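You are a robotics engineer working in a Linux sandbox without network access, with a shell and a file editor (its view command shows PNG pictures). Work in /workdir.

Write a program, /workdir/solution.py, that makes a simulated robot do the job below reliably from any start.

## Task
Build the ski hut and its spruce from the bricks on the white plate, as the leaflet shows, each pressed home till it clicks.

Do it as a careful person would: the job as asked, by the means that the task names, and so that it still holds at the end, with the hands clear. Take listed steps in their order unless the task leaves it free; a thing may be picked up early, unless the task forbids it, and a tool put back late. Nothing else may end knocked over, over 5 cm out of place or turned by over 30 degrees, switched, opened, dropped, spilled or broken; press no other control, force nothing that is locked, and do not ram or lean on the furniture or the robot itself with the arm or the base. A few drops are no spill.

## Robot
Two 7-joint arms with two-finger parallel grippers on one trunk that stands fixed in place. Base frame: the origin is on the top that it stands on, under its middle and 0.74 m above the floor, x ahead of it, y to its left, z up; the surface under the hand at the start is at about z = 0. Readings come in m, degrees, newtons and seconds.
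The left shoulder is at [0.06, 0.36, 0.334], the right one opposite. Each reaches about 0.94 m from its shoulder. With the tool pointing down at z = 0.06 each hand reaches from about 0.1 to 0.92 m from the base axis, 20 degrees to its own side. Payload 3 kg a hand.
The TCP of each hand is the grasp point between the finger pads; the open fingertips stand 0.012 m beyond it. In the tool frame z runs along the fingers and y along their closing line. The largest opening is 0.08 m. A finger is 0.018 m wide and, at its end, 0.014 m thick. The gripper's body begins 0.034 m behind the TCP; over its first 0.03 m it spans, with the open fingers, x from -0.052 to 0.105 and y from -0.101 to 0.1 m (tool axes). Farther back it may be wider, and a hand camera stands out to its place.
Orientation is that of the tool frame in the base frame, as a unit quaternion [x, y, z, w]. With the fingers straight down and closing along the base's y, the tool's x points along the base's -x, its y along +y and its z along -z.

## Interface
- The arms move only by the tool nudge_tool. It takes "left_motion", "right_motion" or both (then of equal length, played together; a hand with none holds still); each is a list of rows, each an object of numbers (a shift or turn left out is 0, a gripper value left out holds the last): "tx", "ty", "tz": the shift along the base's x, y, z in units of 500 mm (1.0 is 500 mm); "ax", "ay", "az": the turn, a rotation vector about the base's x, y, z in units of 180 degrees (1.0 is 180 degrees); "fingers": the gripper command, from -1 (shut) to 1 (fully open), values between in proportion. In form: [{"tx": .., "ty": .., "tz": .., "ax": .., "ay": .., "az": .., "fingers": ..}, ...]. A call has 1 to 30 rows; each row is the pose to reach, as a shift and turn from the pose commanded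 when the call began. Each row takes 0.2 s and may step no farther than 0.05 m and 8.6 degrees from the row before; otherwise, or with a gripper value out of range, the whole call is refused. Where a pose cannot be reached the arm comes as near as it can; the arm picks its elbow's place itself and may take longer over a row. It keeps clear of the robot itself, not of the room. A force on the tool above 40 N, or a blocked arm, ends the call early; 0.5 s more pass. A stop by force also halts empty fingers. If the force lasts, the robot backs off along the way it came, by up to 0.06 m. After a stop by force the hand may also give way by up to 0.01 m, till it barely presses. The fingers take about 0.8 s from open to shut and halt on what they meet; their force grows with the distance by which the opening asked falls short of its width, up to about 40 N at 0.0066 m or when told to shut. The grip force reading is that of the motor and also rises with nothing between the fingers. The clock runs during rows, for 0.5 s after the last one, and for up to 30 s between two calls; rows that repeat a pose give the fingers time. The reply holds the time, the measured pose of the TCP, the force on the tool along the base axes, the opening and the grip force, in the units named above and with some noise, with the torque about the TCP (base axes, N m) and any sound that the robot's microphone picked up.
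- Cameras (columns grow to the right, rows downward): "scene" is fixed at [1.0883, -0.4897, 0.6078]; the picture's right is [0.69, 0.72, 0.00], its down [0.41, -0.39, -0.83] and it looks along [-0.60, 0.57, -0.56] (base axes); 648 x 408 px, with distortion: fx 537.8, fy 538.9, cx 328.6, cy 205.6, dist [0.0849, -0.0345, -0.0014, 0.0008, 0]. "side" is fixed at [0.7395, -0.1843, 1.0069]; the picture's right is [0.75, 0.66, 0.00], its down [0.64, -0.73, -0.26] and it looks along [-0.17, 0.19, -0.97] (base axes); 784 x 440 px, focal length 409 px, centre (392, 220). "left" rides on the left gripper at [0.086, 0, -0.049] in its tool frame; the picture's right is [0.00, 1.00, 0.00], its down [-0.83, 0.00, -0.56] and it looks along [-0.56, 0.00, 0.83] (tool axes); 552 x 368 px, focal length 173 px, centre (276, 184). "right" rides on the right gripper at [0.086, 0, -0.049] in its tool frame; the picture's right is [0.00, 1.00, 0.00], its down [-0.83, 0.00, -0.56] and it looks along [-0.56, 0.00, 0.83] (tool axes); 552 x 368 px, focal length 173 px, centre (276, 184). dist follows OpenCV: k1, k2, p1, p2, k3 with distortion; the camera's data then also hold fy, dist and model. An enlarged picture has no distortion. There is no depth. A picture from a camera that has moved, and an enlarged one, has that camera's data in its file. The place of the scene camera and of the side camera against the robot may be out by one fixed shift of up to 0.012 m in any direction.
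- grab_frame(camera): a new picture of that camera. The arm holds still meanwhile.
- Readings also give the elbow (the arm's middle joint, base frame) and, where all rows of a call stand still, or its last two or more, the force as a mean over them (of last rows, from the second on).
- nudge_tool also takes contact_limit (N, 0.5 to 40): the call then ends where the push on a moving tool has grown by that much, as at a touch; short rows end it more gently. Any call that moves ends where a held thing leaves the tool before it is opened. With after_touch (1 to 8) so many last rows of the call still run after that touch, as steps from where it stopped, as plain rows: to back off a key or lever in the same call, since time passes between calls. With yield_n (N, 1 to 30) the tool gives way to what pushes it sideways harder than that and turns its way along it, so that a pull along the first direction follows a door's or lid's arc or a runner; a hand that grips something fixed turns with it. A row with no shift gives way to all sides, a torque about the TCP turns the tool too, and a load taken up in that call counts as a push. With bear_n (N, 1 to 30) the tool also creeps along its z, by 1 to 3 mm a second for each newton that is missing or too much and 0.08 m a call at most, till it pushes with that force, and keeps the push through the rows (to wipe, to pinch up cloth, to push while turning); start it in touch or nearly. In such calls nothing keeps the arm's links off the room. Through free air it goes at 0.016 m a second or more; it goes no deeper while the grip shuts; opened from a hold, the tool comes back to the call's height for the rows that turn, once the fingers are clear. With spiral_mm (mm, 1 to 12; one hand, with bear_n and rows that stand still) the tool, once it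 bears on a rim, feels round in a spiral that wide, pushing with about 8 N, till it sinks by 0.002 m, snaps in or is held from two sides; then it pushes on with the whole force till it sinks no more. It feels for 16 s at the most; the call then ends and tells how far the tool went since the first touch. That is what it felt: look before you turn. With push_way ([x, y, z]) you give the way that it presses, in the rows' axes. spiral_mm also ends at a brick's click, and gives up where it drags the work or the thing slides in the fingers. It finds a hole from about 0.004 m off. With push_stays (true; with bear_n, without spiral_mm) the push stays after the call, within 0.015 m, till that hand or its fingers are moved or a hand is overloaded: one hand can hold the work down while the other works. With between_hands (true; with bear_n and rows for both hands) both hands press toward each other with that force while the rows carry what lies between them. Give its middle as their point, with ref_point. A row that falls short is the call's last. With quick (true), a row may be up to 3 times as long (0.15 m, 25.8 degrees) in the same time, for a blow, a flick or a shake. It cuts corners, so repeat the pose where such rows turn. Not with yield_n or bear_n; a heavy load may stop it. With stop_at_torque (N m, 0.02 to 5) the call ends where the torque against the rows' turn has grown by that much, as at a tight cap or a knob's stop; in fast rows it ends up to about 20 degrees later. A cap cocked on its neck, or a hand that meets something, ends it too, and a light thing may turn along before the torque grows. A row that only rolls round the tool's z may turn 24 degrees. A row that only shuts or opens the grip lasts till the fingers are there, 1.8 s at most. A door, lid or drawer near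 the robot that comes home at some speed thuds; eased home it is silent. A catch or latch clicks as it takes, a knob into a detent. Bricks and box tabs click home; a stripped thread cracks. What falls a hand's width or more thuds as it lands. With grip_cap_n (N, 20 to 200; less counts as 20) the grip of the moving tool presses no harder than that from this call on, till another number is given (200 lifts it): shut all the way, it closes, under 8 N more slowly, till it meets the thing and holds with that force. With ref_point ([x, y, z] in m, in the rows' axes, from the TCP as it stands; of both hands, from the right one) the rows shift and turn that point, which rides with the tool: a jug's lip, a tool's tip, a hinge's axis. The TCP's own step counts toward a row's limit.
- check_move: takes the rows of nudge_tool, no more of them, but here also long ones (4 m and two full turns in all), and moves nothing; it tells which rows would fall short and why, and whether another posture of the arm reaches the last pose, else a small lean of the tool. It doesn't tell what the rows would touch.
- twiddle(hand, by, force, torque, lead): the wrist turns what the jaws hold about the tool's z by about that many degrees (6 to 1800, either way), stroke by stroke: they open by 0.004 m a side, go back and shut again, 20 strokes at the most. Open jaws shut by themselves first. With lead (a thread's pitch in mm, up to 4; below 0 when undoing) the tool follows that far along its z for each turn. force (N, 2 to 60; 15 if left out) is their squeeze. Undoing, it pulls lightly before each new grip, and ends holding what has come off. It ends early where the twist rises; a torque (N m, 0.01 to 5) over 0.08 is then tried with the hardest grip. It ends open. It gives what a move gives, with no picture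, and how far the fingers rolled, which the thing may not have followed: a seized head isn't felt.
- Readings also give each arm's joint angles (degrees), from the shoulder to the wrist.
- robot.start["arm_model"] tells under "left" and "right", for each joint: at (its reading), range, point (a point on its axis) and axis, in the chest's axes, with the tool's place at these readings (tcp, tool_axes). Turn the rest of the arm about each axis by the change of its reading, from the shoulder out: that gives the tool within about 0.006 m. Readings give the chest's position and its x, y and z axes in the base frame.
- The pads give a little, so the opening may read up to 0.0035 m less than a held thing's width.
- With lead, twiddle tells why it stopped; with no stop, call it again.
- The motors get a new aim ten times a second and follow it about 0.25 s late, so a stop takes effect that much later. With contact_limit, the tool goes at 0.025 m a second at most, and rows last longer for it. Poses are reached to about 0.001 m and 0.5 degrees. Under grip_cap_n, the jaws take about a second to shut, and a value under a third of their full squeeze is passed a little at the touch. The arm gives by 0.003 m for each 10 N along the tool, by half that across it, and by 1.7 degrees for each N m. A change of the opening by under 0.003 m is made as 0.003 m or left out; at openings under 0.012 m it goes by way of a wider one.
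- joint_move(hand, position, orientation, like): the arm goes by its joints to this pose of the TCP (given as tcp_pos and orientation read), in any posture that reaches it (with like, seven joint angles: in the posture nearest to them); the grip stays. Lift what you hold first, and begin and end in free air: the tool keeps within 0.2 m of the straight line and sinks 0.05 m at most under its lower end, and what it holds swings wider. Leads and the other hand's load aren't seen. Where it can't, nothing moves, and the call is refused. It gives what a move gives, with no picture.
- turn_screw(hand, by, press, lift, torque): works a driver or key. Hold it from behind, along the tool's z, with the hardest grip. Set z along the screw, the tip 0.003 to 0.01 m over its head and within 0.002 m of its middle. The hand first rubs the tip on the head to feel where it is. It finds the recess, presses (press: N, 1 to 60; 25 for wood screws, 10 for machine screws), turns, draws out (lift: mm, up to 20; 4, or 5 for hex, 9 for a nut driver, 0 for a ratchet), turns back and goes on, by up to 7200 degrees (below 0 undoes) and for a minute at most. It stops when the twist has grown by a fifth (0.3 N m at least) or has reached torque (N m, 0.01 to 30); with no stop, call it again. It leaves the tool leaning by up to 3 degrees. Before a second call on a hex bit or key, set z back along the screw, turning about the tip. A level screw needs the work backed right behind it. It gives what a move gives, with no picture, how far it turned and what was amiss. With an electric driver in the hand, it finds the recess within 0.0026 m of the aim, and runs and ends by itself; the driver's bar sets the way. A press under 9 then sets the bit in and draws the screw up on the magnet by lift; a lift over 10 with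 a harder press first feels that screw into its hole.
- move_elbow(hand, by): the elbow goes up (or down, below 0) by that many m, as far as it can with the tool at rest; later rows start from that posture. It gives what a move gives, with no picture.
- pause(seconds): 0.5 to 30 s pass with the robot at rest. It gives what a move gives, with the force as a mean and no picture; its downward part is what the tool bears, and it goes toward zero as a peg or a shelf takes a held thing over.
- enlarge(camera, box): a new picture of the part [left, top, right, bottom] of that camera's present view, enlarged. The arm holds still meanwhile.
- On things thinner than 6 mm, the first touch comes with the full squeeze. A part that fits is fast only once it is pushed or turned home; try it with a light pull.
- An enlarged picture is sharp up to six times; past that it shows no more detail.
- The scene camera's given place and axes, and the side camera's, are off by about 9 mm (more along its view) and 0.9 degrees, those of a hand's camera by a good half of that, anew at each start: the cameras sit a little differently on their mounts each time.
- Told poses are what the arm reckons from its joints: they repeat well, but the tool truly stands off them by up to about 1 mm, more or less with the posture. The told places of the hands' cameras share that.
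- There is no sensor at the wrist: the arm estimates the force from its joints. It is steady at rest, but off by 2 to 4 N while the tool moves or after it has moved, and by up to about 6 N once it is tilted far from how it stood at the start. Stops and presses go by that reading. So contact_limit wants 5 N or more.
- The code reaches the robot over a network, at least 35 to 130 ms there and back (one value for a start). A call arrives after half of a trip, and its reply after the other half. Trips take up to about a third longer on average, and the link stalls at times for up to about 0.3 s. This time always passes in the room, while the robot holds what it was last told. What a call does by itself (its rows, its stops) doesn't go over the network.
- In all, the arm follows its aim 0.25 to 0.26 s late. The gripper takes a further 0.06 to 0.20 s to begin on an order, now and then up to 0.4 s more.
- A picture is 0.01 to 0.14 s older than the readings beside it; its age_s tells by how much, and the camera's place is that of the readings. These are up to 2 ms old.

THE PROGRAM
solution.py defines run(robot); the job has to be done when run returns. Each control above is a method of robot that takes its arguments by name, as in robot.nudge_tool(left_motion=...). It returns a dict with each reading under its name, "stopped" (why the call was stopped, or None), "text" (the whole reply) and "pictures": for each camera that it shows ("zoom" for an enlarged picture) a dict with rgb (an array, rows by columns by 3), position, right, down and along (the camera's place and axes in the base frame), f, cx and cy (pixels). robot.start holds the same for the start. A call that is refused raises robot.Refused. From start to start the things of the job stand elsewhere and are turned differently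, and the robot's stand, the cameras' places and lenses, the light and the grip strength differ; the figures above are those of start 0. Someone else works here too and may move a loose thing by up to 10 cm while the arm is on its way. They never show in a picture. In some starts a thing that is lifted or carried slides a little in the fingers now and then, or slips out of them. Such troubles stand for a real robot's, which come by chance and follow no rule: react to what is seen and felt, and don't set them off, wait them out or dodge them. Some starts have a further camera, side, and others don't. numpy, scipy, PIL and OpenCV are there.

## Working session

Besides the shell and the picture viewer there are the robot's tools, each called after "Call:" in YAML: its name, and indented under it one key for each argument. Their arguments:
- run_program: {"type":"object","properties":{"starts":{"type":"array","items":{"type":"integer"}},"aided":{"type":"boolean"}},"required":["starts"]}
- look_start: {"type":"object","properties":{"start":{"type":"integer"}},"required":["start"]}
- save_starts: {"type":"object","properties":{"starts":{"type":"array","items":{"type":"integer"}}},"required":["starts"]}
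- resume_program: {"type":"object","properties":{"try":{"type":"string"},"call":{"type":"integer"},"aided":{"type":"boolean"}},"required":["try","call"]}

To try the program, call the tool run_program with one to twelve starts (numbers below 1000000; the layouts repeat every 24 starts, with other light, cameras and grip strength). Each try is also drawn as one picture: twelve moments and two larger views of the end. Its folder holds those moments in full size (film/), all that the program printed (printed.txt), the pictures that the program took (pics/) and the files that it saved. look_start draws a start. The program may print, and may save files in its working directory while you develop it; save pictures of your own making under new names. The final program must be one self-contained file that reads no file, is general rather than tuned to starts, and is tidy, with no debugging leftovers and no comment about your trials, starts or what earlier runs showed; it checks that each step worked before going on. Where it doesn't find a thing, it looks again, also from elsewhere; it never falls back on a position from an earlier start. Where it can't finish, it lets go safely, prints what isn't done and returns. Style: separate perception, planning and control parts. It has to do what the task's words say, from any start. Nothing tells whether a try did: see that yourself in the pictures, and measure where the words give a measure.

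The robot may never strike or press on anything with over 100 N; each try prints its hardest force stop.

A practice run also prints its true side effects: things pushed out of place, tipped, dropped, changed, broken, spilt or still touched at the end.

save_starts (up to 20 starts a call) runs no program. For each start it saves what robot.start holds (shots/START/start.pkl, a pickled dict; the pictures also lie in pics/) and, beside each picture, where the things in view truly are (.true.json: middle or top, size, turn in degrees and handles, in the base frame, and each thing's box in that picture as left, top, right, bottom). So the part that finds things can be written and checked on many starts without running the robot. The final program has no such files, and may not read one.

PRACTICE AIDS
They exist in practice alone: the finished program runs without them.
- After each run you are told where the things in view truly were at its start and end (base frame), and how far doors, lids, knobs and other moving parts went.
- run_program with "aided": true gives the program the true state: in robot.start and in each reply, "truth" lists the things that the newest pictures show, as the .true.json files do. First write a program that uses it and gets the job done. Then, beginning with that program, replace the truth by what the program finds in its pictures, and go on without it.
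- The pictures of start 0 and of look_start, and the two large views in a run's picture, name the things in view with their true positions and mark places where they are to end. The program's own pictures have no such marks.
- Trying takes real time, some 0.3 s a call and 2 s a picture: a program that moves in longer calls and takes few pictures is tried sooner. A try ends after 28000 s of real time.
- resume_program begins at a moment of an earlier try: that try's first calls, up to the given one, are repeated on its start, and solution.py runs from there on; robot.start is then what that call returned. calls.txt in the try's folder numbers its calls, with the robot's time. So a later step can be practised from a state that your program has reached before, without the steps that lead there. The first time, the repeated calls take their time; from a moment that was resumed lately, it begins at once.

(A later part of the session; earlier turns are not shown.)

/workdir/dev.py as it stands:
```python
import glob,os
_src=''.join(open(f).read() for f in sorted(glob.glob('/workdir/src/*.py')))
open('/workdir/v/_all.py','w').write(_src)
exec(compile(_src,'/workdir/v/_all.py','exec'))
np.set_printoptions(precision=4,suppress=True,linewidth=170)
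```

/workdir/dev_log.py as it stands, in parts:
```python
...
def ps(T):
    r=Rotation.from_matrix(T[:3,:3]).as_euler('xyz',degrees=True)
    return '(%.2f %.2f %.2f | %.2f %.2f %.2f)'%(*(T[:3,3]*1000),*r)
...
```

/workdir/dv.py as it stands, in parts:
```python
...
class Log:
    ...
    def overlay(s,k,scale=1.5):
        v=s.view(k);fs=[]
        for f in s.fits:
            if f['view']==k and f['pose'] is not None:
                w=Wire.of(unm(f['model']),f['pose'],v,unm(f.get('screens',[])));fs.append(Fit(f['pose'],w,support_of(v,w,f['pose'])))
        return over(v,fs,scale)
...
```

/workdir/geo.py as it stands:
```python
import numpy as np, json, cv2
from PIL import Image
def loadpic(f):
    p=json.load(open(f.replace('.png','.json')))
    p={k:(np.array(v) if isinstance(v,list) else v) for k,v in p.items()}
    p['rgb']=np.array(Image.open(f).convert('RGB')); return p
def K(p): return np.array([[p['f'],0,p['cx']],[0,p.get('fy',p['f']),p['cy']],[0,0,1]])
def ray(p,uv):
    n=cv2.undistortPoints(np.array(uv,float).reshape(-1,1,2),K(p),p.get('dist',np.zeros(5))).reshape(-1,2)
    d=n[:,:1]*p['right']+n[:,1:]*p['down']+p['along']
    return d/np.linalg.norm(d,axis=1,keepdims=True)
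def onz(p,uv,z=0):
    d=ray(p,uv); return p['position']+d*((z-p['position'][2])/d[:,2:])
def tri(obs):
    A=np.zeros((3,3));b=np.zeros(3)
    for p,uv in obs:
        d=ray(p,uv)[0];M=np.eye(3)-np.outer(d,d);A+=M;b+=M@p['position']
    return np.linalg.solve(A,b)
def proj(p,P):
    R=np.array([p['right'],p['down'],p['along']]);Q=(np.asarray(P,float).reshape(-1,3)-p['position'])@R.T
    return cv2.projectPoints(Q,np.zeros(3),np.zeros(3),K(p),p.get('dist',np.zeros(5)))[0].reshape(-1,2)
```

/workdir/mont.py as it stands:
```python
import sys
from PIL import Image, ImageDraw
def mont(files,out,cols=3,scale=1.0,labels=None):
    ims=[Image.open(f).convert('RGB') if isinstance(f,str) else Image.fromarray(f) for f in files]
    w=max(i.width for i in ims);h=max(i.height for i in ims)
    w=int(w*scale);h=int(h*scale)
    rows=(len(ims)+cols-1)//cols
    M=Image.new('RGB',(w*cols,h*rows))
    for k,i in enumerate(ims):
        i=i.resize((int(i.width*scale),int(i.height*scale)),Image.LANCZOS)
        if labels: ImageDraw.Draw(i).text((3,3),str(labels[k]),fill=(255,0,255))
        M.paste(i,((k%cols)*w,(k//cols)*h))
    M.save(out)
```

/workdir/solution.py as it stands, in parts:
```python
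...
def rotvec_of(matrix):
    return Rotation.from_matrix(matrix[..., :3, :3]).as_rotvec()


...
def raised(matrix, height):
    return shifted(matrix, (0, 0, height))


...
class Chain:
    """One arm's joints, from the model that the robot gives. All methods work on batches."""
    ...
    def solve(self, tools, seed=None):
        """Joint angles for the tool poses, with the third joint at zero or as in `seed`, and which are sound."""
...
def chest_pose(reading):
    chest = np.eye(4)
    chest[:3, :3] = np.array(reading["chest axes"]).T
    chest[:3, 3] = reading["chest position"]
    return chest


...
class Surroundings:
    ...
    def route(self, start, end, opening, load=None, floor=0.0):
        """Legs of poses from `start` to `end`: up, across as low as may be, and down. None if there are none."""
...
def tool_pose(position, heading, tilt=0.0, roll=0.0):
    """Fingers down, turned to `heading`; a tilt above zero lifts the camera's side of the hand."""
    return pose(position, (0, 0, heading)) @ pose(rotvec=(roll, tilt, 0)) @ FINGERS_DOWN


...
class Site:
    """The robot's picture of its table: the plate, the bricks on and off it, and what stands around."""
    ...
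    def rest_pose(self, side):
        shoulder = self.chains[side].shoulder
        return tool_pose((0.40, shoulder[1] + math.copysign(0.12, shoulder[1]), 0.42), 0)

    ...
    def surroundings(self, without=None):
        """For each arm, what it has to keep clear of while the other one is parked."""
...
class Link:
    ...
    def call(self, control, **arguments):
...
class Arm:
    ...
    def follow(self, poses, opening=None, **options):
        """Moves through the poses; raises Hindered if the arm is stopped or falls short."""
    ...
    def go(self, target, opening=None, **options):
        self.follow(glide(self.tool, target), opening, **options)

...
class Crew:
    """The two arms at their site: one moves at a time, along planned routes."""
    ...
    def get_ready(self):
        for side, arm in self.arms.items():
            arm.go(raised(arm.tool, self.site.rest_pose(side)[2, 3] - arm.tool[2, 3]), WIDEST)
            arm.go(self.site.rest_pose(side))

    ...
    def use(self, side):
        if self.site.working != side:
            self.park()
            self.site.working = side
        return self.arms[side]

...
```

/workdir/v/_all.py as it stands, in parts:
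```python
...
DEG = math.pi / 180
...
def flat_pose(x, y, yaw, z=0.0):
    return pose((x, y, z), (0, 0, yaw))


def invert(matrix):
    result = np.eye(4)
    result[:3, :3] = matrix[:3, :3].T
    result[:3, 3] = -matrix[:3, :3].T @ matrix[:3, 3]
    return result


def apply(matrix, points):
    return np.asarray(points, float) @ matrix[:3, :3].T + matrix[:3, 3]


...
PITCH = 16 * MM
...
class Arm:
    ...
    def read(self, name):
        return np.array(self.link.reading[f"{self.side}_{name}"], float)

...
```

```bash
cd /workdir && for s in 0 1 2 3 4 5; do echo start $s; python - <<E
from dv import *
L=Log('016_start$s')
import collections
# in-hand poses at first sight
n=open(glob.glob('runs/016_start$s/notes.txt')[0]).read().split('\n')
prev=None
for l in n:
    if 'PLAN' in l: prev=l;first=True
    if '  held' in l:
        p=l.split('(')[1].split(')')[0].replace('|','').split();p=np.array(p,float)
        if first: print(l[:14],' '.join(prev.split('PLAN')[1].split()[:3]),'grasp',prev.split('grasp')[1].split(')')[0],'-> held',p.round(1).tolist(),l.split(')')[-1]);first=False;p0=p
        elif np.abs(p-p0)[:3].max()>0.8 : print('       changed',l[:14],(p-p0).round(1));p0=p
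E
done
```

```text
start 0
 108.7 v40   h brown 2x4 [0.79 grasp  (-0.00 0.00 19.60 | 180.00 0.00 180.00 -> held [0.1, -0.6, 19.2, 179.9, 0.3, -179.8]  q 0.82
 140.7 v53   h brown 2x2 [0.662 grasp  (-0.00 -0.00 19.60 | -180.00 0.00 -90.00 -> held [0.4, -0.0, 19.3, 179.4, 0.3, -89.9]  q 0.78
 167.9 v60   h yellow 2x2 [0.333 grasp  (0.00 -0.00 26.70 | 180.00 0.00 -0.00 -> held [0.1, 0.5, 27.1, 179.9, 0.0, -0.2]  q 0.83
 202.1 v69   h brown 2x4 [0.676 grasp  (-0.00 0.00 19.60 | 180.00 0.00 180.00 -> held [0.7, 0.0, 19.8, 180.0, 0.1, 179.7]  q 0.78
       changed  208.1 v72   h [ 0.   0.5 -0.9 -0.  -0.   0.2]
 241.0 v77   h brown 2x4 [0.158 grasp  (0.00 1.50 21.21 | 180.00 12.00 90.00 -> held [3.1, 0.1, 20.6, -168.1, 0.0, 90.0]  q 0.77
 269.9 v84   h red slope [ grasp  (-6.00 0.00 19.60 | 180.00 0.00 180.00 -> held [-6.8, 0.6, 19.0, -179.9, 0.1, 179.9]  q 0.78
       changed  280.1 v87   h [ 1.4 -0.4 -0.5 -0.1  0.5  0. ]
 300.1 v91   h red slope [0.237 grasp  (-6.00 0.00 19.60 | 180.00 0.00 180.00 -> held [-6.1, -0.3, 20.0, 179.9, 0.6, -180.0]  q 0.84
 346.3 v103    red slope [0.45 grasp  (-6.00 -0.00 26.70 | 180.00 0.00 -0.00 -> held [6.5, -0.5, 27.0, -179.9, 0.5, -0.0]  q 0.66
 415.9 v116    red slope [0.69 grasp  (-6.00 0.00 26.70 | 180.00 0.00 180.00 -> held [-6.9, 0.2, 26.8, 179.9, 0.2, -179.9]  q 0.79
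 450.0 v123    grey 2x2 [ grasp  (0.00 0.00 19.60 | 180.00 0.00 90.00 -> held [0.2, 0.1, 18.7, 179.7, 0.1, 90.0]  q 0.82
 481.9 v130    white flat 2x2 grasp  (-0.00 -0.00 13.50 | -180.00 0.00 -90.00 -> held [-0.9, 0.0, 13.9, 179.7, -0.0, -90.0]  q 0.76
 520.0 v140    brown round [ grasp  (1.30 0.75 21.21 | 180.00 12.00 30.00 -> held [1.7, -0.4, 21.3, -174.1, 10.3, 30.6]  q 0.61
 549.3 v148    green 2x4 [ grasp  (-0.00 -0.00 19.60 | -180.00 0.00 -90.00 -> held [-0.6, -0.3, 19.2, -180.0, 0.3, -89.9]  q 0.84
 575.9 v156    green slope [ grasp  (-6.00 0.00 19.60 | 180.00 0.00 180.00 -> held [-5.7, 0.4, 20.2, 179.9, 0.5, -180.0]  q 0.71
 614.6 v165    green slope [ grasp  (-6.00 0.00 19.60 | 180.00 0.00 180.00 -> held [-6.1, -0.2, 19.5, 179.9, -0.3, -180.0]  q 0.78
 644.2 v172    green 2x2 [ grasp  (-0.00 0.00 19.60 | 180.00 0.00 180.00 -> held [0.2, -0.2, 19.2, -179.6, -0.4, 179.9]  q 0.86
start 1
 109.8 v40   h brown 2x4 [0.175 grasp  (0.00 -0.00 19.60 | 180.00 0.00 -0.00 -> held [-0.4, 0.4, 19.9, 179.9, -0.0, 0.1]  q 0.79
start 2
 115.1 v53   h brown 2x4 [0.584 grasp  (-0.00 0.00 19.60 | 180.00 0.00 180.00 -> held [0.3, 0.2, 19.7, -179.9, 0.2, -179.6]  q 0.80
 142.7 v60   h brown 2x2 [0.706 grasp  (0.00 0.00 19.60 | 180.00 0.00 90.00 -> held [-0.7, 0.3, 21.0, -179.2, -0.1, 90.1]  q 0.72
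 168.2 v69   h yellow 2x2 [0.312 grasp  (0.00 0.00 26.70 | 180.00 0.00 90.00 -> held [-1.4, 0.4, 26.1, -179.9, 0.2, 89.9]  q 0.75
       changed  172.2 v71   h [  0.8  -0.   -0.2 359.9   0.1  -0.2]
 197.0 v76   h brown 2x4 [0.712 grasp  (0.00 -0.00 19.60 | 180.00 0.00 -0.00 -> held [-0.1, 0.4, 18.6, -180.0, 0.4, 0.1]  q 0.70
 237.5 v85   h brown 2x4 [0.045 grasp  (-0.00 -2.93 22.22 | 180.00 -24.00 90.00 -> held [-9.1, -0.5, 23.8, 152.1, -0.1, 89.8]  q 0.75
 270.6 v92   h red slope [ grasp  (-6.00 0.00 19.60 | 180.00 0.00 180.00 -> held [-7.8, 0.6, 18.9, 179.7, -0.6, 179.7]  q 0.81
       changed  273.2 v93   h [ 1.  -0.4 -0.1  0.  -0.1  0. ]
 305.1 v100    red slope [ grasp  (-6.00 0.00 19.60 | 180.00 0.00 180.00 -> held [-6.2, -0.1, 19.4, -179.8, -0.0, 180.0]  q 0.79
       changed  308.4 v101    [ 0.8  0.4 -0.1 -0.  -0.4 -0. ]
 329.7 v107    red slope [ grasp  (-6.00 0.00 26.70 | 180.00 0.00 180.00 -> held [-6.0, 0.6, 26.6, 179.9, 0.0, 179.6]  q 0.79
 383.8 v119    red slope [ grasp  (-6.00 0.00 26.70 | 180.00 0.00 180.00 -> held [-6.8, 0.2, 27.0, -179.9, -0.8, 179.8]  q 0.72
       changed  388.0 v121    [ 0.9  0.  -0.2  0.1 -0.7  0.1]
 412.8 v126    grey 2x2 [ grasp  (0.00 0.00 19.60 | 180.00 0.00 90.00 -> held [-0.3, 0.4, 19.6, -179.5, -0.1, 90.2]  q 0.79
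 452.5 v137    white flat 2x2 grasp  (-0.00 -0.00 13.50 | -180.00 0.00 -90.00 -> held [0.3, -0.0, 12.8, 179.9, 0.1, -90.0]  q 0.82
 480.6 v144    brown round [0.505 grasp  (1.30 -0.75 21.21 | 180.00 12.00 -30.00 -> held [2.5, 0.1, 21.5, 174.1, 10.0, -30.5]  q 0.66
 509.5 v151    green 2x4 [0.141 grasp  (-0.00 -1.50 21.21 | -180.00 12.00 -90.00 -> held [2.9, -0.3, 20.3, 168.3, -0.3, -89.9]  q 0.82
 543.2 v159    green slope [0.377 grasp  (-6.00 -0.00 19.60 | 180.00 0.00 -0.00 -> held [6.5, 0.3, 19.3, 179.9, 0.6, 0.3]  q 0.63
 575.1 v166    green slope [0.23 grasp  (-3.07 0.00 22.22 | 180.00 -24.00 180.00 -> held [-11.1, -0.1, 18.4, 180.0, 23.7, 179.8]  q 0.77
 628.4 v177    green 2x2 [0.373 grasp  (-0.00 0.00 19.60 | 180.00 0.00 180.00 -> held [-0.1, -0.7, 19.5, -179.9, -0.2, 180.0]  q 0.83
start 3
 164.6 v94   h brown 2x4 [0.499 grasp  (-0.00 0.00 19.60 | 180.00 0.00 180.00 -> held [0.2, -0.8, 19.4, -180.0, -0.1, 179.9]  q 0.78
 266.4 v158    yellow 2x2 [0.255 grasp  (0.00 0.00 19.60 | 180.00 0.00 90.00 -> held [0.2, 0.0, 19.6, -179.4, 0.1, 90.1]  q 0.78
       changed  272.8 v161    [ 0.6 -0.2 -0.9  0.1  0.   0.3]
 388.9 v232    brown 2x2 [0.72 grasp  (-0.00 0.00 26.70 | 180.00 0.00 180.00 -> held [-0.9, -0.2, 25.7, 179.9, -0.3, -179.9]  q 0.77
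 490.5 v291    brown 2x4 [ grasp  (-0.00 0.00 19.60 | 180.00 0.00 180.00 -> held [0.5, 0.1, 19.3, -179.9, 0.0, -179.9]  q 0.75
 599.8 v359    brown 2x4 [0.834 grasp  (0.00 1.50 21.21 | 180.00 12.00 90.00 -> held [3.1, -0.5, 21.0, -168.1, 0.3, 89.9]  q 0.69
 704.1 v422    red slope [ grasp  (-6.00 0.00 19.60 | 180.00 0.00 180.00 -> held [-7.2, 0.1, 19.7, 180.0, -0.4, -180.0]  q 0.85
 806.5 v488    red slope [ grasp  (-6.00 -0.00 19.60 | 180.00 0.00 -0.00 -> held [6.1, -0.3, 19.2, -179.8, 0.6, -0.4]  q 0.80
 915.0 v553    red slope [0.411 grasp  (-6.00 0.00 26.70 | 180.00 0.00 180.00 -> held [-7.6, -0.5, 27.4, 179.6, -0.4, -179.9]  q 0.72
       changed  917.6 v554    [ 0.9  0.4 -0.6 -0.  -0.3 -0. ]
       changed  919.3 v555    [  0.1  -1.    0.5   0.    0.2 360. ]
       changed  921.1 v556    [   0.     0.9   -0.4   -0.    -0.2 -359.9]
1044.4 v624    red slope [ grasp  (-6.00 -0.00 26.70 | 180.00 0.00 -0.00 -> held [6.2, -0.2, 26.5, 179.8, 0.4, 0.2]  q 0.67
1157.4 v690    grey 2x2 [ grasp  (0.00 0.00 19.60 | 180.00 0.00 90.00 -> held [-0.9, -0.1, 19.7, -179.8, -0.1, 89.9]  q 0.80
1263.5 v757    white flat 2x2 grasp  (-0.00 -4.13 16.49 | 180.00 -35.00 90.00 -> held [-6.5, 0.2, 15.6, 145.6, 0.2, 90.3]  q 0.83
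1373.4 v820    brown round [ grasp  (1.30 -0.75 21.21 | 180.00 12.00 -30.00 -> held [2.8, -0.1, 22.0, 174.0, 10.2, -30.6]  q 0.61
start 4
 256.2 v177    brown 2x4 [ grasp  (-0.00 0.00 19.60 | 180.00 0.00 180.00 -> held [-0.3, 0.8, 23.5, 179.8, -0.1, -179.9]  q 0.85
 360.0 v242    yellow 2x2 [ grasp  (0.00 0.00 19.60 | 180.00 0.00 90.00 -> held [-1.6, 0.9, 24.3, -179.1, -0.2, 90.0]  q 0.78
 548.0 v371    brown 2x2 [0.599 grasp  (0.00 -0.00 26.70 | 180.00 0.00 -0.00 -> held [-0.7, -0.1, 26.3, 179.8, -0.2, -0.1]  q 0.82
       changed  552.0 v373    [ 0.9 -0.1 -0.2  0.   0.2 -0.1]
 645.0 v433    brown 2x4 [0.798 grasp  (0.00 -0.00 19.60 | 180.00 0.00 -0.00 -> held [-6.0, -0.1, 21.9, -180.0, -25.5, 0.1]  q 0.58
 759.7 v507    brown 2x4 [0.299 grasp  (-0.00 -0.00 19.60 | -180.00 0.00 -90.00 -> held [0.1, -0.4, 19.2, 179.8, -0.4, -90.2]  q 0.84
 851.2 v570    brown 2x4 [ grasp  (0.00 1.50 21.21 | -180.00 -12.00 -90.00 -> held [-2.3, -0.4, 21.9, -168.4, -0.0, -90.3]  q 0.83
 951.8 v640    brown 2x4 [ grasp  (0.00 0.00 19.60 | 180.00 0.00 90.00 -> held [-1.0, 0.5, 24.1, -179.6, -0.3, 90.3]  q 0.79
1063.0 v713    red slope [0.243 grasp  (-6.00 -0.00 19.60 | 180.00 0.00 -0.00 -> held [5.3, 0.6, 23.0, -179.6, 0.6, -0.1]  q 0.78
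1171.3 v776    red slope [ grasp  (-6.00 -0.00 19.60 | 180.00 0.00 -0.00 -> held [5.1, -0.4, 19.5, -179.9, 0.3, -0.0]  q 0.74
1264.9 v839    red slope [0.752 grasp  (-6.00 -0.00 26.70 | 180.00 0.00 -0.00 -> held [5.7, -0.3, 26.8, 179.8, 0.8, -0.1]  q 0.73
1500.6 v978    red slope [ grasp  (-6.00 -0.00 26.70 | 180.00 0.00 -0.00 -> held [5.0, 0.7, 31.0, 179.9, 1.0, 0.0]  q 0.77
1603.7 v1047   white flat 2x2 grasp  (-0.00 -0.00 13.50 | -180.00 0.00 -90.00 -> held [-0.2, 0.0, 17.6, 179.4, 0.3, -89.7]  q 0.82
       changed 1606.3 v1048   [   0.     0.2    1.9 -358.1    0.1    0.1]
start 5
 106.6 v38   h brown 2x4 [ grasp  (0.00 -0.00 19.60 | 180.00 0.00 -0.00 -> held [-0.9, -0.2, 19.8, -179.9, -0.4, -0.2]  q 0.72
       changed  112.5 v41   h [-0.2 -0.7  0.8 -0.  -0.1  0.1]
 136.6 v46   h yellow 2x2 [ grasp  (0.00 0.00 19.60 | 180.00 0.00 90.00 -> held [-0.3, -0.3, 19.3, 179.4, 0.0, 90.1]  q 0.76
       changed  140.9 v48   h [ 0.9  0.  -0.   0.4  0.  -0. ]
       changed  147.6 v50   h [   1.1    0.2   -0.9 -359.5    0.    -0.1]
 161.2 v54   h brown 2x2 [0.595 grasp  (0.00 0.00 26.70 | 180.00 0.00 90.00 -> held [-0.5, 0.0, 30.9, -179.6, -0.1, 89.8]  q 0.73
 195.8 v62   h brown 2x4 [ grasp  (-0.00 0.00 19.60 | 180.00 0.00 180.00 -> held [-0.3, -0.3, 19.9, -179.7, 0.3, -179.9]  q 0.63
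       changed  200.1 v64   h [ 0.4  0.  -0.8  0.1 -0.2  0. ]
 227.5 v70   h brown 2x4 [ grasp  (0.00 2.93 22.22 | -180.00 -24.00 -90.00 -> held [-7.8, 0.4, 22.4, -155.6, -0.2, -90.4]  q 0.64
 257.0 v78   h red slope [ grasp  (-6.00 -0.00 19.60 | 180.00 0.00 -0.00 -> held [6.4, 0.3, 20.2, 180.0, 0.6, 0.1]  q 0.74
 284.9 v85   h red slope [0.298 grasp  (-6.00 -0.00 19.60 | 180.00 0.00 -0.00 -> held [6.0, -0.4, 19.4, -179.8, -0.3, -0.2]  q 0.61
 312.5 v92   h red slope [ grasp  (-6.00 0.00 26.70 | 180.00 0.00 180.00 -> held [-7.0, 0.2, 28.3, -180.0, -1.0, 179.9]  q 0.75
       changed  316.8 v94   h [ 1.   0.3 -0.3  0.   0.  -0. ]
```

```bash
cd /workdir && python - <<'E'
from dv import *
L=Log('016_start4');M=Log('016_start5')
ims=[L.overlay(k,1) for k in (432,433)]+[M.overlay(k,1) for k in (54,55,92,103)]
cv2.imwrite('v/a.png',cv2.cvtColor(np.vstack([np.hstack(ims[:2]),np.hstack(ims[2:4]),np.hstack(ims[4:])]),cv2.COLOR_RGB2BGR))
E
sed -n 562,605p runs/016_start4/notes.txt | cut -c1-170 | grep -v "sound\|press"; sed -n 135,166p runs/016_start5/notes.txt | cut -c1-170| grep -v "sound\|press"; sed -n 372,380p runs/016_start5/notes.txt | cut -c1-170
```

```text
 629.4 v429 PLAN brown 2x4 [0.798 0.177] left seat 4 grasp (0.00 -0.00 19.60 | 180.00 0.00 -0.00)   room 34 3 cpu 0.8
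 635.1 v429 travel left [0.798 0.177 0.08 ] -94 q [16, 57, -2, 68, 2, 55, -81] want [14, 57, 0, 68, 0, 55, -80]
 635.1 v431 identify [0.721 0.28 ] None  q 0.00 cpu 0.3
 635.1 v432 locate brown 2x4 1 (799.29 172.13 -0.04 | -0.01 -0.03 86.70) q 0.55 (0.69 0.41)
 640.6 v432 fingers 0 0.0311 26.2 (798.60 173.10 18.10 | 179.99 0.32 86.60)
 645.0 v432 travel left [ 0.479 -0.068  0.077] -12 q [62, 32, -16, 116, 15, 34, 24] want [46, 31, 0, 116, 0, 33, 34]
 645.0 v433   held brown 2x4 (-6.01 -0.06 21.93 | -179.99 -25.49 0.07) q 0.58
 645.0 v433 locate white base plate 4 (483.53 -52.61 -0.43 | 0.12 0.09 78.34) q 0.78 (0.71 0.85)
 645.0 v433     off seat (-5.04 0.01 29.92 | -0.13 25.59 0.17)
 648.2 v434   held brown 2x4 (-6.17 -0.40 21.79 | -179.99 -25.69 0.13) q 0.45
 648.2 v434 locate white base plate 4 (482.95 -52.71 0.26 | 0.06 -0.07 78.28) q 0.73 (0.69 0.78)
 648.2 v434     off seat (0.73 -2.16 7.32 | -0.25 0.21 -0.01)
 649.9 v435   held brown 2x4 (-6.67 -0.16 21.77 | -179.96 -26.11 0.19) q 0.47
 649.9 v435 locate white base plate 4 (483.25 -52.64 0.21 | 0.05 -0.01 78.24) q 0.74 (0.68 0.80)
 649.9 v435     off seat (0.02 0.26 6.16 | -0.20 0.63 -0.02)
 661.4 v436   held brown 2x4 (-5.72 -0.34 21.67 | -179.90 -24.38 0.08) q 0.46
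 661.4 v436 locate white base plate 4 (482.71 -53.17 -0.00 | 0.03 -0.03 78.14) q 0.74 (0.67 0.80)
 661.4 v436     off seat (-0.28 -0.03 0.09 | -0.14 -1.32 0.08)
 662.9 v436 fingers 0.0381 0.038 0.1 (484.00 -69.40 47.60 | 179.70 -25.70 168.41)
 663.6 v437 locate brown 2x4 1 (479.61 -68.64 25.63 | 0.01 -1.26 168.28) q 0.52 (0.58 0.47)
 663.6 v437 locate white base plate 4 (482.75 -52.88 -0.27 | 0.03 0.01 78.17) q 0.74 (0.69 0.79)
 663.6 v437 rests (-0.16 0.07 0.30 | 0.01 -1.26 0.11)
 666.0 v437 fingers 0 0.0 21.2 (479.90 -69.00 75.10 | -179.87 -0.10 168.07)
 671.5 v437 !! nudge_tool None ['heard: click']
 149.8 v51 PLAN brown 2x2 [0.595 0.113] left seat 1 grasp (0.00 0.00 26.70 | 180.00 0.00 90.00) hover  room 17 0 cpu 0.2
 153.1 v51 travel left [0.595 0.113 0.087] -56 q [49, 32, -24, 118, 22, 35, -46] want [25, 29, 0, 119, 0, 33, -31]
 153.1 v53 locate brown 2x2 1 (594.82 113.21 -0.41 | -0.10 -0.05 33.79) q 0.96 (0.94 0.98)
 157.6 v53 fingers 0 0.0302 44.2 (594.80 113.30 26.80 | 179.90 -0.05 123.54)
 161.2 v53 travel left [0.392 0.056 0.074] -88 q [63, 16, -18, 146, 15, 20, -56] want [42, 15, 0, 146, 0, 19, -46]
 161.2 v54   held brown 2x2 (-0.51 0.02 30.91 | -179.59 -0.09 89.78) q 0.73
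 161.2 v54 locate white base plate 3 (439.60 74.10 -0.10 | -0.09 0.02 1.89) q 0.81 (0.78 0.83)
 161.2 v54     off seat (-0.80 -1.57 36.79 | 0.49 0.33 0.28)
 163.6 v55   held brown 2x2 (-0.39 -0.21 30.60 | 179.64 0.01 89.93) q 0.83
 163.6 v55 locate white base plate 3 (439.78 73.73 -0.00 | -0.24 -0.03 1.85) q 0.81 (0.78 0.85)
 163.6 v55     off seat (-2.19 -2.37 13.11 | -0.85 -0.00 -0.15)
 165.2 v56   held brown 2x2 (-0.22 -0.34 30.56 | 179.85 0.05 89.95) q 0.81
 165.2 v56 locate white base plate 3 (439.60 73.91 -0.27 | -0.24 -0.03 1.75) q 0.81 (0.79 0.82)
 165.2 v56     off seat (-0.00 0.38 9.80 | -0.23 -0.29 -0.24)
 166.8 v57   held brown 2x2 (-0.25 -0.25 30.36 | 179.89 0.09 90.04) q 0.83
 166.8 v57 locate white base plate 3 (439.60 73.94 -0.19 | -0.25 -0.04 1.80) q 0.81 (0.78 0.84)
 166.8 v57     off seat (-0.20 -0.15 9.53 | -0.03 0.15 -0.22)
 168.7 v57 fingers 0.0372 0.0372 0.1 (392.30 56.70 46.00 | -179.76 -0.08 91.62)
 169.5 v58 locate brown 2x2 1 (392.04 56.46 9.73 | 0.17 -0.47 1.76) q 0.83 (0.83 0.84)
 169.5 v58 locate white base plate 3 (439.46 73.85 -0.17 | -0.15 0.03 1.77) q 0.82 (0.79 0.86)
 169.5 v58 rests (0.06 0.08 3.51 | 0.17 -0.47 -0.01)
 171.8 v58 fingers 0 0.0 31.3 (392.80 56.80 58.80 | 179.92 -0.08 91.62)
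 176.5 v58 !! nudge_tool None ['heard: click']
 382.0 v101 PLAN red slope [0.571 0.126] left seat 8 grasp (-6.00 0.00 26.70 | 180.00 0.00 180.00) hover  room 13 0 cpu 0.1
 388.6 v101 travel left [0.566 0.129 0.087] -29 q [15, 25, 9, 126, -7, 30, 1] want [25, 25, 0, 126, 0, 30, -4]
 388.6 v103 locate red slope 1 (571.08 125.59 -0.34 | -0.00 -0.04 -28.67) q 0.94 (0.88 1.00)
 392.7 v103 fingers 0 0.0302 43.9 (566.30 128.30 26.20 | -179.78 0.06 151.18)
 395.9 v103 !! nudge_tool stopped in row 5 (left hand): the held thing left the tool; the commanded pose is now the measured one []
 395.9 v103 HINDERED the left arm was stopped: stopped in row 5 (left hand): the held thing left the tool; the commanded pose is now the measured one
 395.9 v103 travel left [0.418 0.059 0.113] 3 q [30, 11, 9, 143, -5, 26, 46] want [40, 11, 0, 144, 0, 26, 43]
 397.5 v104 locate white base plate 9 (439.59 76.24 0.14 | 0.02 0.07 3.10) q 0.69 (0.60 0.77)
 397.5 v104 sound [0.79 0.36 0.34 0.31 0.08 0.07 0.31 0.06 0.07]
```

View /workdir/v/a.png

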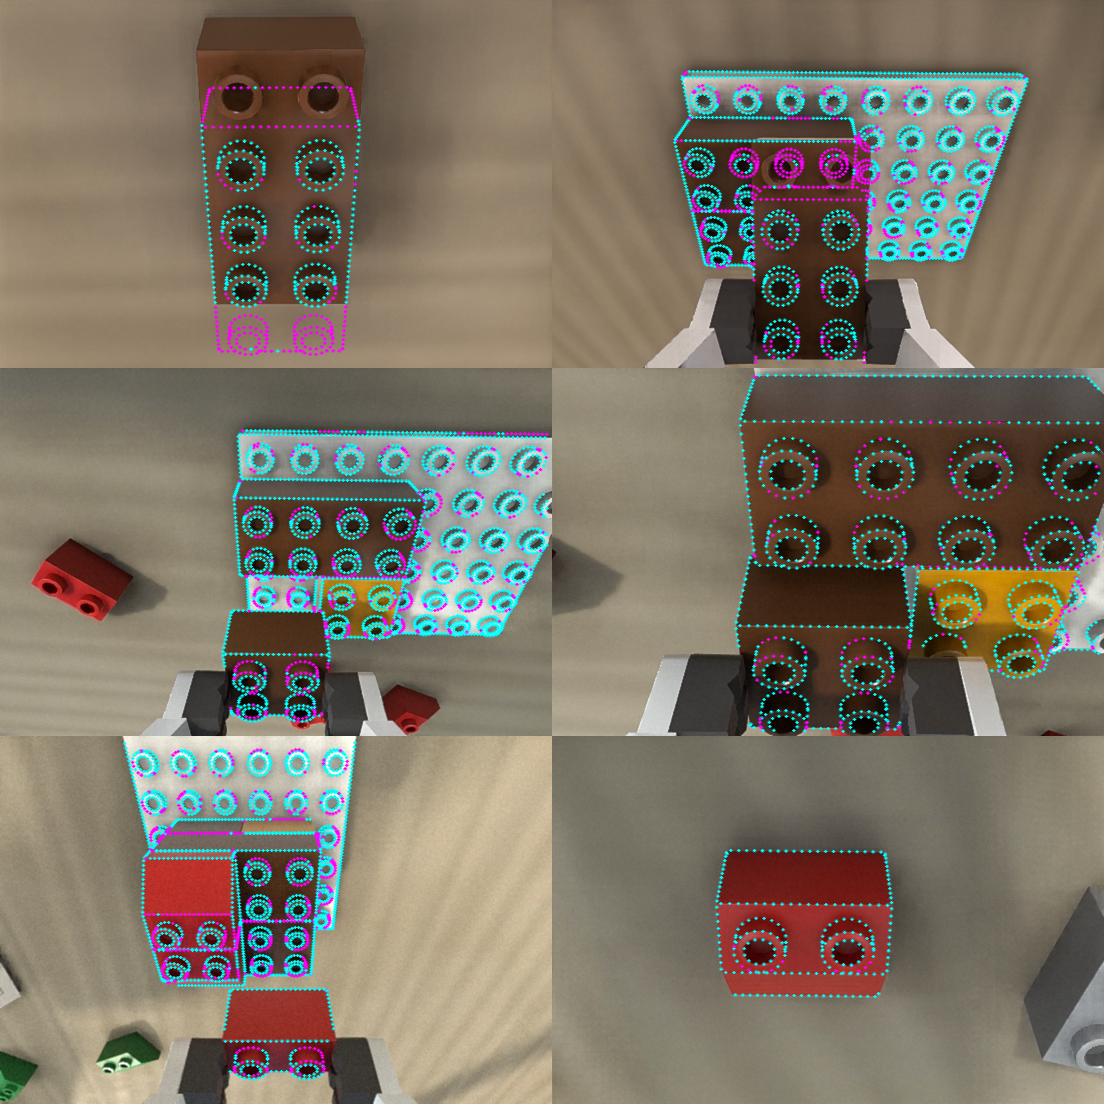

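```bash
cd /workdir && cat > t_truth.py <<'E'
# end state of a run relative to the plate, and outside moves
from dv import *
import sys
def check(run):
    L=Log(run);T=L.d['truth']
    last=T[-1][2]
    pl=[t for t in last if 'base plate' in t[0]]
    if not pl: print('no plate');return
    P=flat_pose(*pl[0][1][:2],pl[0][2]*DEG)
    for n,c,y,t in last:
        l=apply(invert(P),c)
        if abs(l[0])<0.08 and abs(l[1])<0.065: print('  ',n,np.round(l[:2]/PITCH,2),round(c[2]*1000),round((y-pl[0][2])%360),t)
check(sys.argv[1])
E
python t_truth.py 016_start4; grep -h "rests" runs/01[456]*/notes.txt | cut -c1-100; python - <<'E'
from dv import *
for s in range(6):
    L=Log(f'016_start{s}');T=L.d['truth'];prev=None
    for t,c,things in T:
        if prev:
            for n,cc,y,tl in things:
                same=[p for p in prev if p[0]==n]
                if same and len(same)==len([p for p in things if p[0]==n]) and cc[2]<0.02:
                    d=min(np.linalg.norm(np.subtract(cc,p[1])) for p in same)
                    if d>0.02 and all(p[1][2]<0.02 for p in same): print(s,t,c,n,cc,round(d,3))
            prev=[p for p in prev if p[0] not in [q[0] for q in things]]+things
        else: prev=things
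E
```

```text
   white base plate [ 0. -0.] 5 0 0
   brown two-by-four brick [-0.98  1.01] 37 90 0
   brown two-by-two brick [-2.99 -0.96] 18 180 0
   yellow two-by-two brick [-1.01 -0.98] 18 270 0
   brown two-by-four brick [-3.  0.] 37 90 0
   brown two-by-four brick [-2.01  1.04] 18 180 0
   red two-by-two sloped brick [-0.98  1.01] 57 0 1
   red two-by-two sloped brick [-2.99 -0.96] 57 180 1
   red two-by-two sloped brick [-3.03  1.02] 57 180 0
   red two-by-two sloped brick [-1.01 -0.98] 56 0 0
   white two-by-two building plate [-2.02 -1.01] 69 180 0
 376.1 v14 rests (0.46 -1.02 4.26 | 1.31 -2.50 -4.27)
 438.8 v26 rests (1.52 0.72 4.01 | -0.27 0.87 -2.01)
 453.5 v27 rests (1.45 1.27 4.12 | -0.53 0.41 0.37)
 468.1 v28 rests (1.31 1.36 4.06 | -0.53 0.04 -0.21)
 483.6 v29 rests (0.88 1.54 4.12 | -0.46 0.17 1.99)
 379.4 v8 rests (2.20 -1.51 3.87 | 0.30 0.65 -0.87)
 454.4 v23 rests (1.82 1.51 4.10 | -0.40 0.53 -0.01)
 177.4 v65 rests (-0.29 0.07 3.35 | 0.42 0.32 0.00)
 356.6 v108 rests (-0.07 0.15 3.70 | 0.27 0.12 -0.09)
 422.2 v119 rests (-0.29 -0.03 3.56 | -0.49 0.52 0.40)
 174.4 v72 rests (0.02 0.31 3.81 | 0.28 0.58 0.05)
 338.0 v111 rests (-0.21 -0.04 3.83 | -0.23 -0.43 -0.04)
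 390.8 v122 rests (-0.17 0.13 3.79 | 0.44 -0.22 -0.00)
 397.3 v236 rests (0.26 0.06 3.25 | 0.16 -0.89 0.02)
 923.5 v557 rests (-0.69 0.92 4.00 | -0.67 -0.64 -0.06)
1051.6 v627 rests (0.04 0.17 3.63 | 0.26 0.43 -0.33)
 554.1 v374 rests (0.24 0.11 3.58 | 0.44 -0.15 -0.01)
 663.6 v437 rests (-0.16 0.07 0.30 | 0.01 -1.26 0.11)
1271.2 v842 rests (0.04 -1.23 2.79 | 0.67 -0.23 3.45)
1507.6 v981 rests (-0.44 -0.38 4.43 | -0.23 0.06 -0.01)
 169.5 v58 rests (0.06 0.08 3.51 | 0.17 -0.47 -0.01)
 319.6 v95 rests (0.09 -0.21 3.94 | 0.20 -2.61 -0.37)
 334.1 v96 rests (-1.52 -0.17 0.14 | -0.51 0.78 0.18)
0 128.6 97 yellow two-by-two brick [0.333, 0.072, 0.012] 0.058
4 170.0 162 brown two-by-four brick [0.321, 0.076, 0.012] 0.02
4 171.9 163 brown two-by-four brick [0.299, 0.078, 0.012] 0.022
```

```bash
cd /workdir
cat > exp_a.py <<'E'
def run(robot):
    crew=Crew(robot);crew.get_ready();CUR['link']=crew.link
    site=crew.site;site.plate=flat_pose(0.61,0.04,0)
    arm=crew.use('right');around=site.surroundings()['right']
    def check(poses):
        start=arm.tool
        rows=[dict(zip(("tx","ty","tz","ax","ay","az"),np.append((p[:3,3]-start[:3,3])/0.5,rotvec_of(p@invert(start))/math.pi).tolist())) for p in poses]
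        try: r=robot.check_move(right_motion=rows)
        except robot.Refused as e: return 'REFUSED '+str(e)
        return r
    target=tool_pose((0.213,0.247,0.081),-118*DEG,-24*DEG)
    legs=around.route(arm.tool,target,0.045,None,0.11)
    P=[p for leg in legs for p in leg];print(len(P),[len(l) for l in legs])
    r=check(P[::-2][::-1][-30:]);print(r if isinstance(r,str) else (list(r.keys()),r['text']))
    r=check([l[-1] for l in legs]);print(r if isinstance(r,str) else r['text'])
    for leg in legs:
        try: arm.follow(leg)
        except Hindered as t: print(t,crew.link.reading['text'][:600])
    print(ps(arm.tool),ps(target),arm.read('joint angles'))
    r=check([target]);print(r if isinstance(r,str) else r['text'])
    print(crew.link.call('move_elbow',hand='right',by=0.2)['text'][:300],arm.read('joint angles'))
    r=check([target]);print(r if isinstance(r,str) else r['text'])
    arm.go(raised(arm.tool,0.1))
    try:
        up=raised(target,0.1);want=arm.chain.solve(up)[0][0]/DEG
        t=crew.link.call('joint_move',hand='right',position=up[:3,3].tolist(),orientation=Rotation.from_matrix(up[:3,:3]).as_quat().tolist(),like=want.tolist())['text'];print(t[:200],arm.read('joint angles'),want.round())
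    except Hindered as t: print(t)
    r=check([target]);print(r if isinstance(r,str) else r['text'])
    try: arm.go(target)
    except Hindered as t: print(t,crew.link.reading['text'][:600])
    print(ps(arm.tool),ps(target),arm.read('joint angles'))
    arm.go(raised(arm.tool,0.1))
E
cat src/*.py dev_log.py exp_a.py > solution.py
```

```text
(no output)
```

Call:
run_program:
  starts: [3]

```text
start 3: the program crashed; ended at 9 s after 4 calls; force stops 0; side effects: none; picture: runs/017_start3/film.png
truly, at the start (base frame, m): white base plate middle [0.604, 0.043, 0.005], turned 96.0 degrees; brown two-by-four brick middle [0.497, 0.058, 0.012], turned -124.0 degrees; brown two-by-two brick middle [0.83, 0.044, 0.012], turned -40.0 degrees; yellow two-by-two brick middle [0.254, 0.068, 0.012], turned 58.0 degrees; brown two-by-four brick middle [0.257, -0.185, 0.012], turned -78.0 degrees; brown two-by-four brick middle [0.833, 0.179, 0.012], turned -82.0 degrees; red two-by-two sloped brick middle [0.155, -0.021, 0.012], turned -180.0 degrees; red two-by-two sloped brick middle [0.409, 0.14, 0.012], turned 81.0 degrees; red two-by-two sloped brick middle [0.515, -0.121, 0.012], turned -11.0 degrees; red two-by-two sloped brick middle [0.428, -0.095, 0.012], turned 27.0 degrees; grey two-by-two brick middle [0.57, -0.149, 0.012], turned 11.0 degrees; white two-by-two building plate middle [0.854, -0.02, 0.005], turned -98.0 degrees; brown round brick middle [0.777, -0.113, 0.012], turned 180.0 degrees; green two-by-four brick middle [0.225, 0.274, 0.012], turned 62.0 degrees; green two-by-two sloped brick middle [0.231, -0.075, 0.012], turned -52.0 degrees; green two-by-two sloped brick middle [0.158, 0.131, 0.012], turned -148.0 degrees
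truly, at the end (base frame, m): white base plate middle [0.604, 0.043, 0.005], turned 96.0 degrees; brown two-by-four brick middle [0.497, 0.058, 0.012], turned -124.0 degrees; brown two-by-two brick middle [0.83, 0.044, 0.012], turned -40.0 degrees; yellow two-by-two brick middle [0.254, 0.068, 0.012], turned 58.0 degrees; brown two-by-four brick middle [0.257, -0.185, 0.012], turned -78.0 degrees; brown two-by-four brick middle [0.833, 0.179, 0.012], turned -82.0 degrees; red two-by-two sloped brick middle [0.155, -0.021, 0.012], turned -180.0 degrees; red two-by-two sloped brick middle [0.409, 0.14, 0.012], turned 81.0 degrees; red two-by-two sloped brick middle [0.515, -0.121, 0.012], turned -11.0 degrees; red two-by-two sloped brick middle [0.428, -0.095, 0.012], turned 27.0 degrees; grey two-by-two brick middle [0.57, -0.149, 0.012], turned 11.0 degrees; white two-by-two building plate middle [0.854, -0.02, 0.005], turned -98.0 degrees; brown round brick middle [0.777, -0.113, 0.012], turned 180.0 degrees; green two-by-four brick middle [0.225, 0.274, 0.012], turned 62.0 degrees; green two-by-two sloped brick middle [0.231, -0.075, 0.012], turned -52.0 degrees; green two-by-two sloped brick middle [0.158, 0.131, 0.012], turned -148.0 degrees
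Traceback (most recent call last):
  File "solution.py", line 2137, in run
    P=[p for leg in legs for p in leg];print(len(P),[len(l) for l in legs])
                    ^^^^
TypeError: 'NoneType' object is not iterable
```

```bash
cd /workdir && cat dev.py; cat t_plan.py | head -60; sed -i 's/-118\*DEG,-24\*DEG/-118*DEG,24*DEG/' exp_a.py; python - <<'E'
from dv import *
s=tr.start(3)
chains={k:Chain(s['arm_model'][k],chest_pose(s)) for k in ('left','right')}
site=Site(chains);site.plate=flat_pose(0.61,0.04,0)
around=site.surroundings()['right']
target=tool_pose((0.213,0.247,0.081),-118*DEG,24*DEG)
print(around.chain.solve(target)[0]/DEG)
legs=around.route(site.rest_pose('right'),target,0.045,None,0.11);print([len(l) for l in legs])
print(np.round(chains['right'].low/DEG),np.round(chains['right'].high/DEG))
E
cat src/*.py dev_log.py exp_a.py > solution.py
```

```text
import glob,os
_src=''.join(open(f).read() for f in sorted(glob.glob('/workdir/src/*.py')))
open('/workdir/v/_all.py','w').write(_src)
exec(compile(_src,'/workdir/v/_all.py','exec'))
np.set_printoptions(precision=4,suppress=True,linewidth=170)
from dv import *
import sys
rooms=pickle.load(open('v/rooms.pkl','rb'))
def parse(name):
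    col=name.split()[0]
    sh=BASE if 'base' in name else LONG if 'four' in name else SLOPE if 'slop' in name else ROUND if 'round' in name else FLAT if 'plate' in name else SQUARE
    return sh,col
def mksite(i):
    s=tr.start(i);site=Site({h:Chain(s['arm_model'][h],chest_pose(s)) for h in ('left','right')})
    for t in tr.truth(i):
        sh,col=parse(t['name']);P=flat_pose(*t['centre'][:2],t['yaw']*DEG)
        if sh is BASE: site.plate=P
        else: site.loose.append(Brick(sh,col,P));site.ground.append(P[:2,3])
    foot,bins=rooms[i]
    if i not in (6,20): foot=flat_pose(0.523,0.236,0);bins=[(flat_pose(1.01,0.34,0,0.0575),np.array([0.113,0.077,0.0575]))]
    site.furniture=leaflet_blocks(foot)+[Box(p,h) for p,h in bins]
    site.ground+=[c.shoulder[:2] for c in site.chains.values()]+list(apply(foot,[(-.2,0,0),(.2,0,0)])[:,:2])
    return site
def sim(i):
    site=mksite(i);pl=Planner(site);out=[];t0=time.time();site.working='right'
    tb=[pl.trouble_with(p) for p in BASE.alike(site.plate)];site.plate=BASE.alike(site.plate)[int(np.argmin(tb))]
    for n,seats in STEPS.items():
        todo=list(seats)
        while todo:
            if not any(b.like(s) for b in site.loose for s in todo):
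                sp=site.free_spots();site.loose.append(Brick(todo[0].shape,todo[0].colour,flat_pose(*sp[len(sp)//2],0)))
            T=pl.next_transfer(todo)
            if T is None:
                out.append(f'[{n}:NONE {[len(pl.seat_holds(s,site)) for s in todo]} {[(int(b.pose[0,3]*1e3),int(b.pose[1,3]*1e3),round(yaw_of(b.pose)/DEG)) for b in site.loose if b.like(todo[0])]}]');site.built+=todo
                for s in todo: site.loose.remove(next(b for b in site.loose if b.like(s))) if any(b.like(s) for b in site.loose) else 0
                break
            h=T.take.side;g=T.take.grasp;site.working=h
            tilt=round(math.degrees(math.acos(min(1,-g.tool[2,2]))))
            out.append(f"{n if T.seat else 'r'}{h[0].upper()}{tilt or ''}{'s' if g.hover else ''}{'k(%d)'%(T.take.room*1e3) if g.askew else ''}{'w' if g.width>.05 and not g.askew else ''}")
            if T.seat: site.loose.remove(T.brick);site.built.append(T.seat);todo.remove(T.seat)
            else: T.brick.pose=T.put.frame
    print(i,np.round(tb).astype(int),' '.join(out),round(time.time()-t0),flush=True)
if __name__=='__main__':
    for a in sys.argv[1:]: sim(int(a))
[[  70.9772   32.5082    0.      120.6361  -49.4836    4.7924 -122.4037]]
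[33, 1]
[-164.  -99. -164.    6. -164.  -33. -209.] [164.  99. 164. 174. 164. 179. 119.]
```

Call:
run_program:
  starts: [3]

```text
start 3: the program crashed; ended at 22 s after 13 calls; force stops 0; side effects: none; picture: runs/018_start3/film.png
truly, at the start (base frame, m): white base plate middle [0.604, 0.043, 0.005], turned 96.0 degrees; brown two-by-four brick middle [0.497, 0.058, 0.012], turned -124.0 degrees; brown two-by-two brick middle [0.83, 0.044, 0.012], turned -40.0 degrees; yellow two-by-two brick middle [0.254, 0.068, 0.012], turned 58.0 degrees; brown two-by-four brick middle [0.257, -0.185, 0.012], turned -78.0 degrees; brown two-by-four brick middle [0.833, 0.179, 0.012], turned -82.0 degrees; red two-by-two sloped brick middle [0.155, -0.021, 0.012], turned -180.0 degrees; red two-by-two sloped brick middle [0.409, 0.14, 0.012], turned 81.0 degrees; red two-by-two sloped brick middle [0.515, -0.121, 0.012], turned -11.0 degrees; red two-by-two sloped brick middle [0.428, -0.095, 0.012], turned 27.0 degrees; grey two-by-two brick middle [0.57, -0.149, 0.012], turned 11.0 degrees; white two-by-two building plate middle [0.854, -0.02, 0.005], turned -98.0 degrees; brown round brick middle [0.777, -0.113, 0.012], turned 180.0 degrees; green two-by-four brick middle [0.225, 0.274, 0.012], turned 62.0 degrees; green two-by-two sloped brick middle [0.231, -0.075, 0.012], turned -52.0 degrees; green two-by-two sloped brick middle [0.158, 0.131, 0.012], turned -148.0 degrees
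truly, at the end (base frame, m): white base plate middle [0.604, 0.043, 0.005], turned 96.0 degrees; brown two-by-four brick middle [0.497, 0.058, 0.012], turned -124.0 degrees; brown two-by-two brick middle [0.83, 0.044, 0.012], turned -40.0 degrees; yellow two-by-two brick middle [0.254, 0.068, 0.012], turned 58.0 degrees; brown two-by-four brick middle [0.257, -0.185, 0.012], turned -78.0 degrees; brown two-by-four brick middle [0.833, 0.179, 0.012], turned -82.0 degrees; red two-by-two sloped brick middle [0.155, -0.021, 0.012], turned -180.0 degrees; red two-by-two sloped brick middle [0.409, 0.14, 0.012], turned 81.0 degrees; red two-by-two sloped brick middle [0.515, -0.121, 0.012], turned -11.0 degrees; red two-by-two sloped brick middle [0.428, -0.095, 0.012], turned 27.0 degrees; grey two-by-two brick middle [0.57, -0.149, 0.012], turned 11.0 degrees; white two-by-two building plate middle [0.854, -0.02, 0.005], turned -98.0 degrees; brown round brick middle [0.777, -0.113, 0.012], turned 180.0 degrees; green two-by-four brick middle [0.225, 0.274, 0.012], turned 62.0 degrees; green two-by-two sloped brick middle [0.231, -0.075, 0.012], turned -52.0 degrees; green two-by-two sloped brick middle [0.158, 0.131, 0.012], turned -148.0 degrees
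[0.3, -1.6, -0.4]
right_moment: [0.1, -0.08, 0.05]
right_opening: 0.08
right_grasp_force: 0.1
right_joint angles: [51.2, 29.2, 20.5, 121.5, -61.8, 14.8, -113.9]
right_elbow: [0.1759, -0.169
the right arm fell short by 34 mm time_s: 18.6
left_tcp_pos: [0.4012, 0.4798, 0.4194]
left_orientation: [0.0, 1.0, 0.0, 0.0]
left_wrist_force: [-0.2, 0.7, -0.9]
left_moment: [-0.02, -0.07, -0.11]
left_opening: 0.08
left_grasp_force: 0.1
left_joint angles: [-5.2, -36.8, -11.3, 139.7, -6.9, 76.6, -12.6]
left_elbow: [-0.0649, 0.3647, 0.636]
right_tcp_pos: [0.2148, 0.2388, 0.1142]
right_orientation: [0.851, 0.484, 0.178, -0.101]
right_wrist_force: [0.4, -1.6, -0.5]
right_moment: [0.12, -0.07, 0.09]
right_opening: 0.08
right_grasp_force: 0.0
right_joint angles: [51.3, 29.1, 20.4, 121.5, -61.9, 14.6, -113.7]
right_elbow: [0.176, -0.
(214.80 238.80 114.20 | 179.97 -23.61 59.26) (213.00 247.00 81.00 | -180.00 -24.00 62.00) [  51.3   29.1   20.4  121.5  -61.9   14.6 -113.7]
right hand would fall short: row 1 (row 1: the arm would meet the robot's body; short by 0.034 m and 3.0 degrees; no clear posture reaches the last pose from here; it does with the tool turned by [6.0, 12.0, 6.0] degrees about the base axes)
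time_s: 19.9
left_tcp_pos: [0.4012, 0.4797, 0.4194]
left_orientation: [0.0, 1.0, 0.0, 0.0]
left_wrist_force: [-0.4, 0.7, -0.9]
left_moment: [-0.03, -0.09, -0.09]
left_opening: 0.08
left_grasp_force: 0.1
left_joint angles: [-5.2, -36.8, -11.3, 139.7, -6.9, 76.6, -12.6]
left_elbow: [-0.0649, 0.3647, 0 [  68.4   26.9    3.2  123.9  -45.4    8.5 -124.5]
right hand would fall short: row 1 (row 1: the arm would meet the robot's body; short by 0.034 m and 3.0 degrees; no clear posture reaches the last pose from here; it does with the tool turned by [6.0, 12.0, 6.0] degrees about the base axes)
Traceback (most recent call last):
  File "solution.py", line 2147, in run
    arm.go(raised(arm.tool,0.1))
    ~~~~~~^^^^^^^^^^^^^^^^^^^^^^
  File "solution.py", line 1514, in go
    self.follow(glide(self.tool, target), opening, **options)
    ~~~~~~~~~~~^^^^^^^^^^^^^^^^^^^^^^^^^^^^^^^^^^^^^^^^^^^^^^
  File "solution.py", line 1511, in follow
    raise Hindered(f"the {self.side} arm fell short by {distance / MM:.0f} mm")
<run_path>.Hindered: the right arm fell short by 7 mm
```

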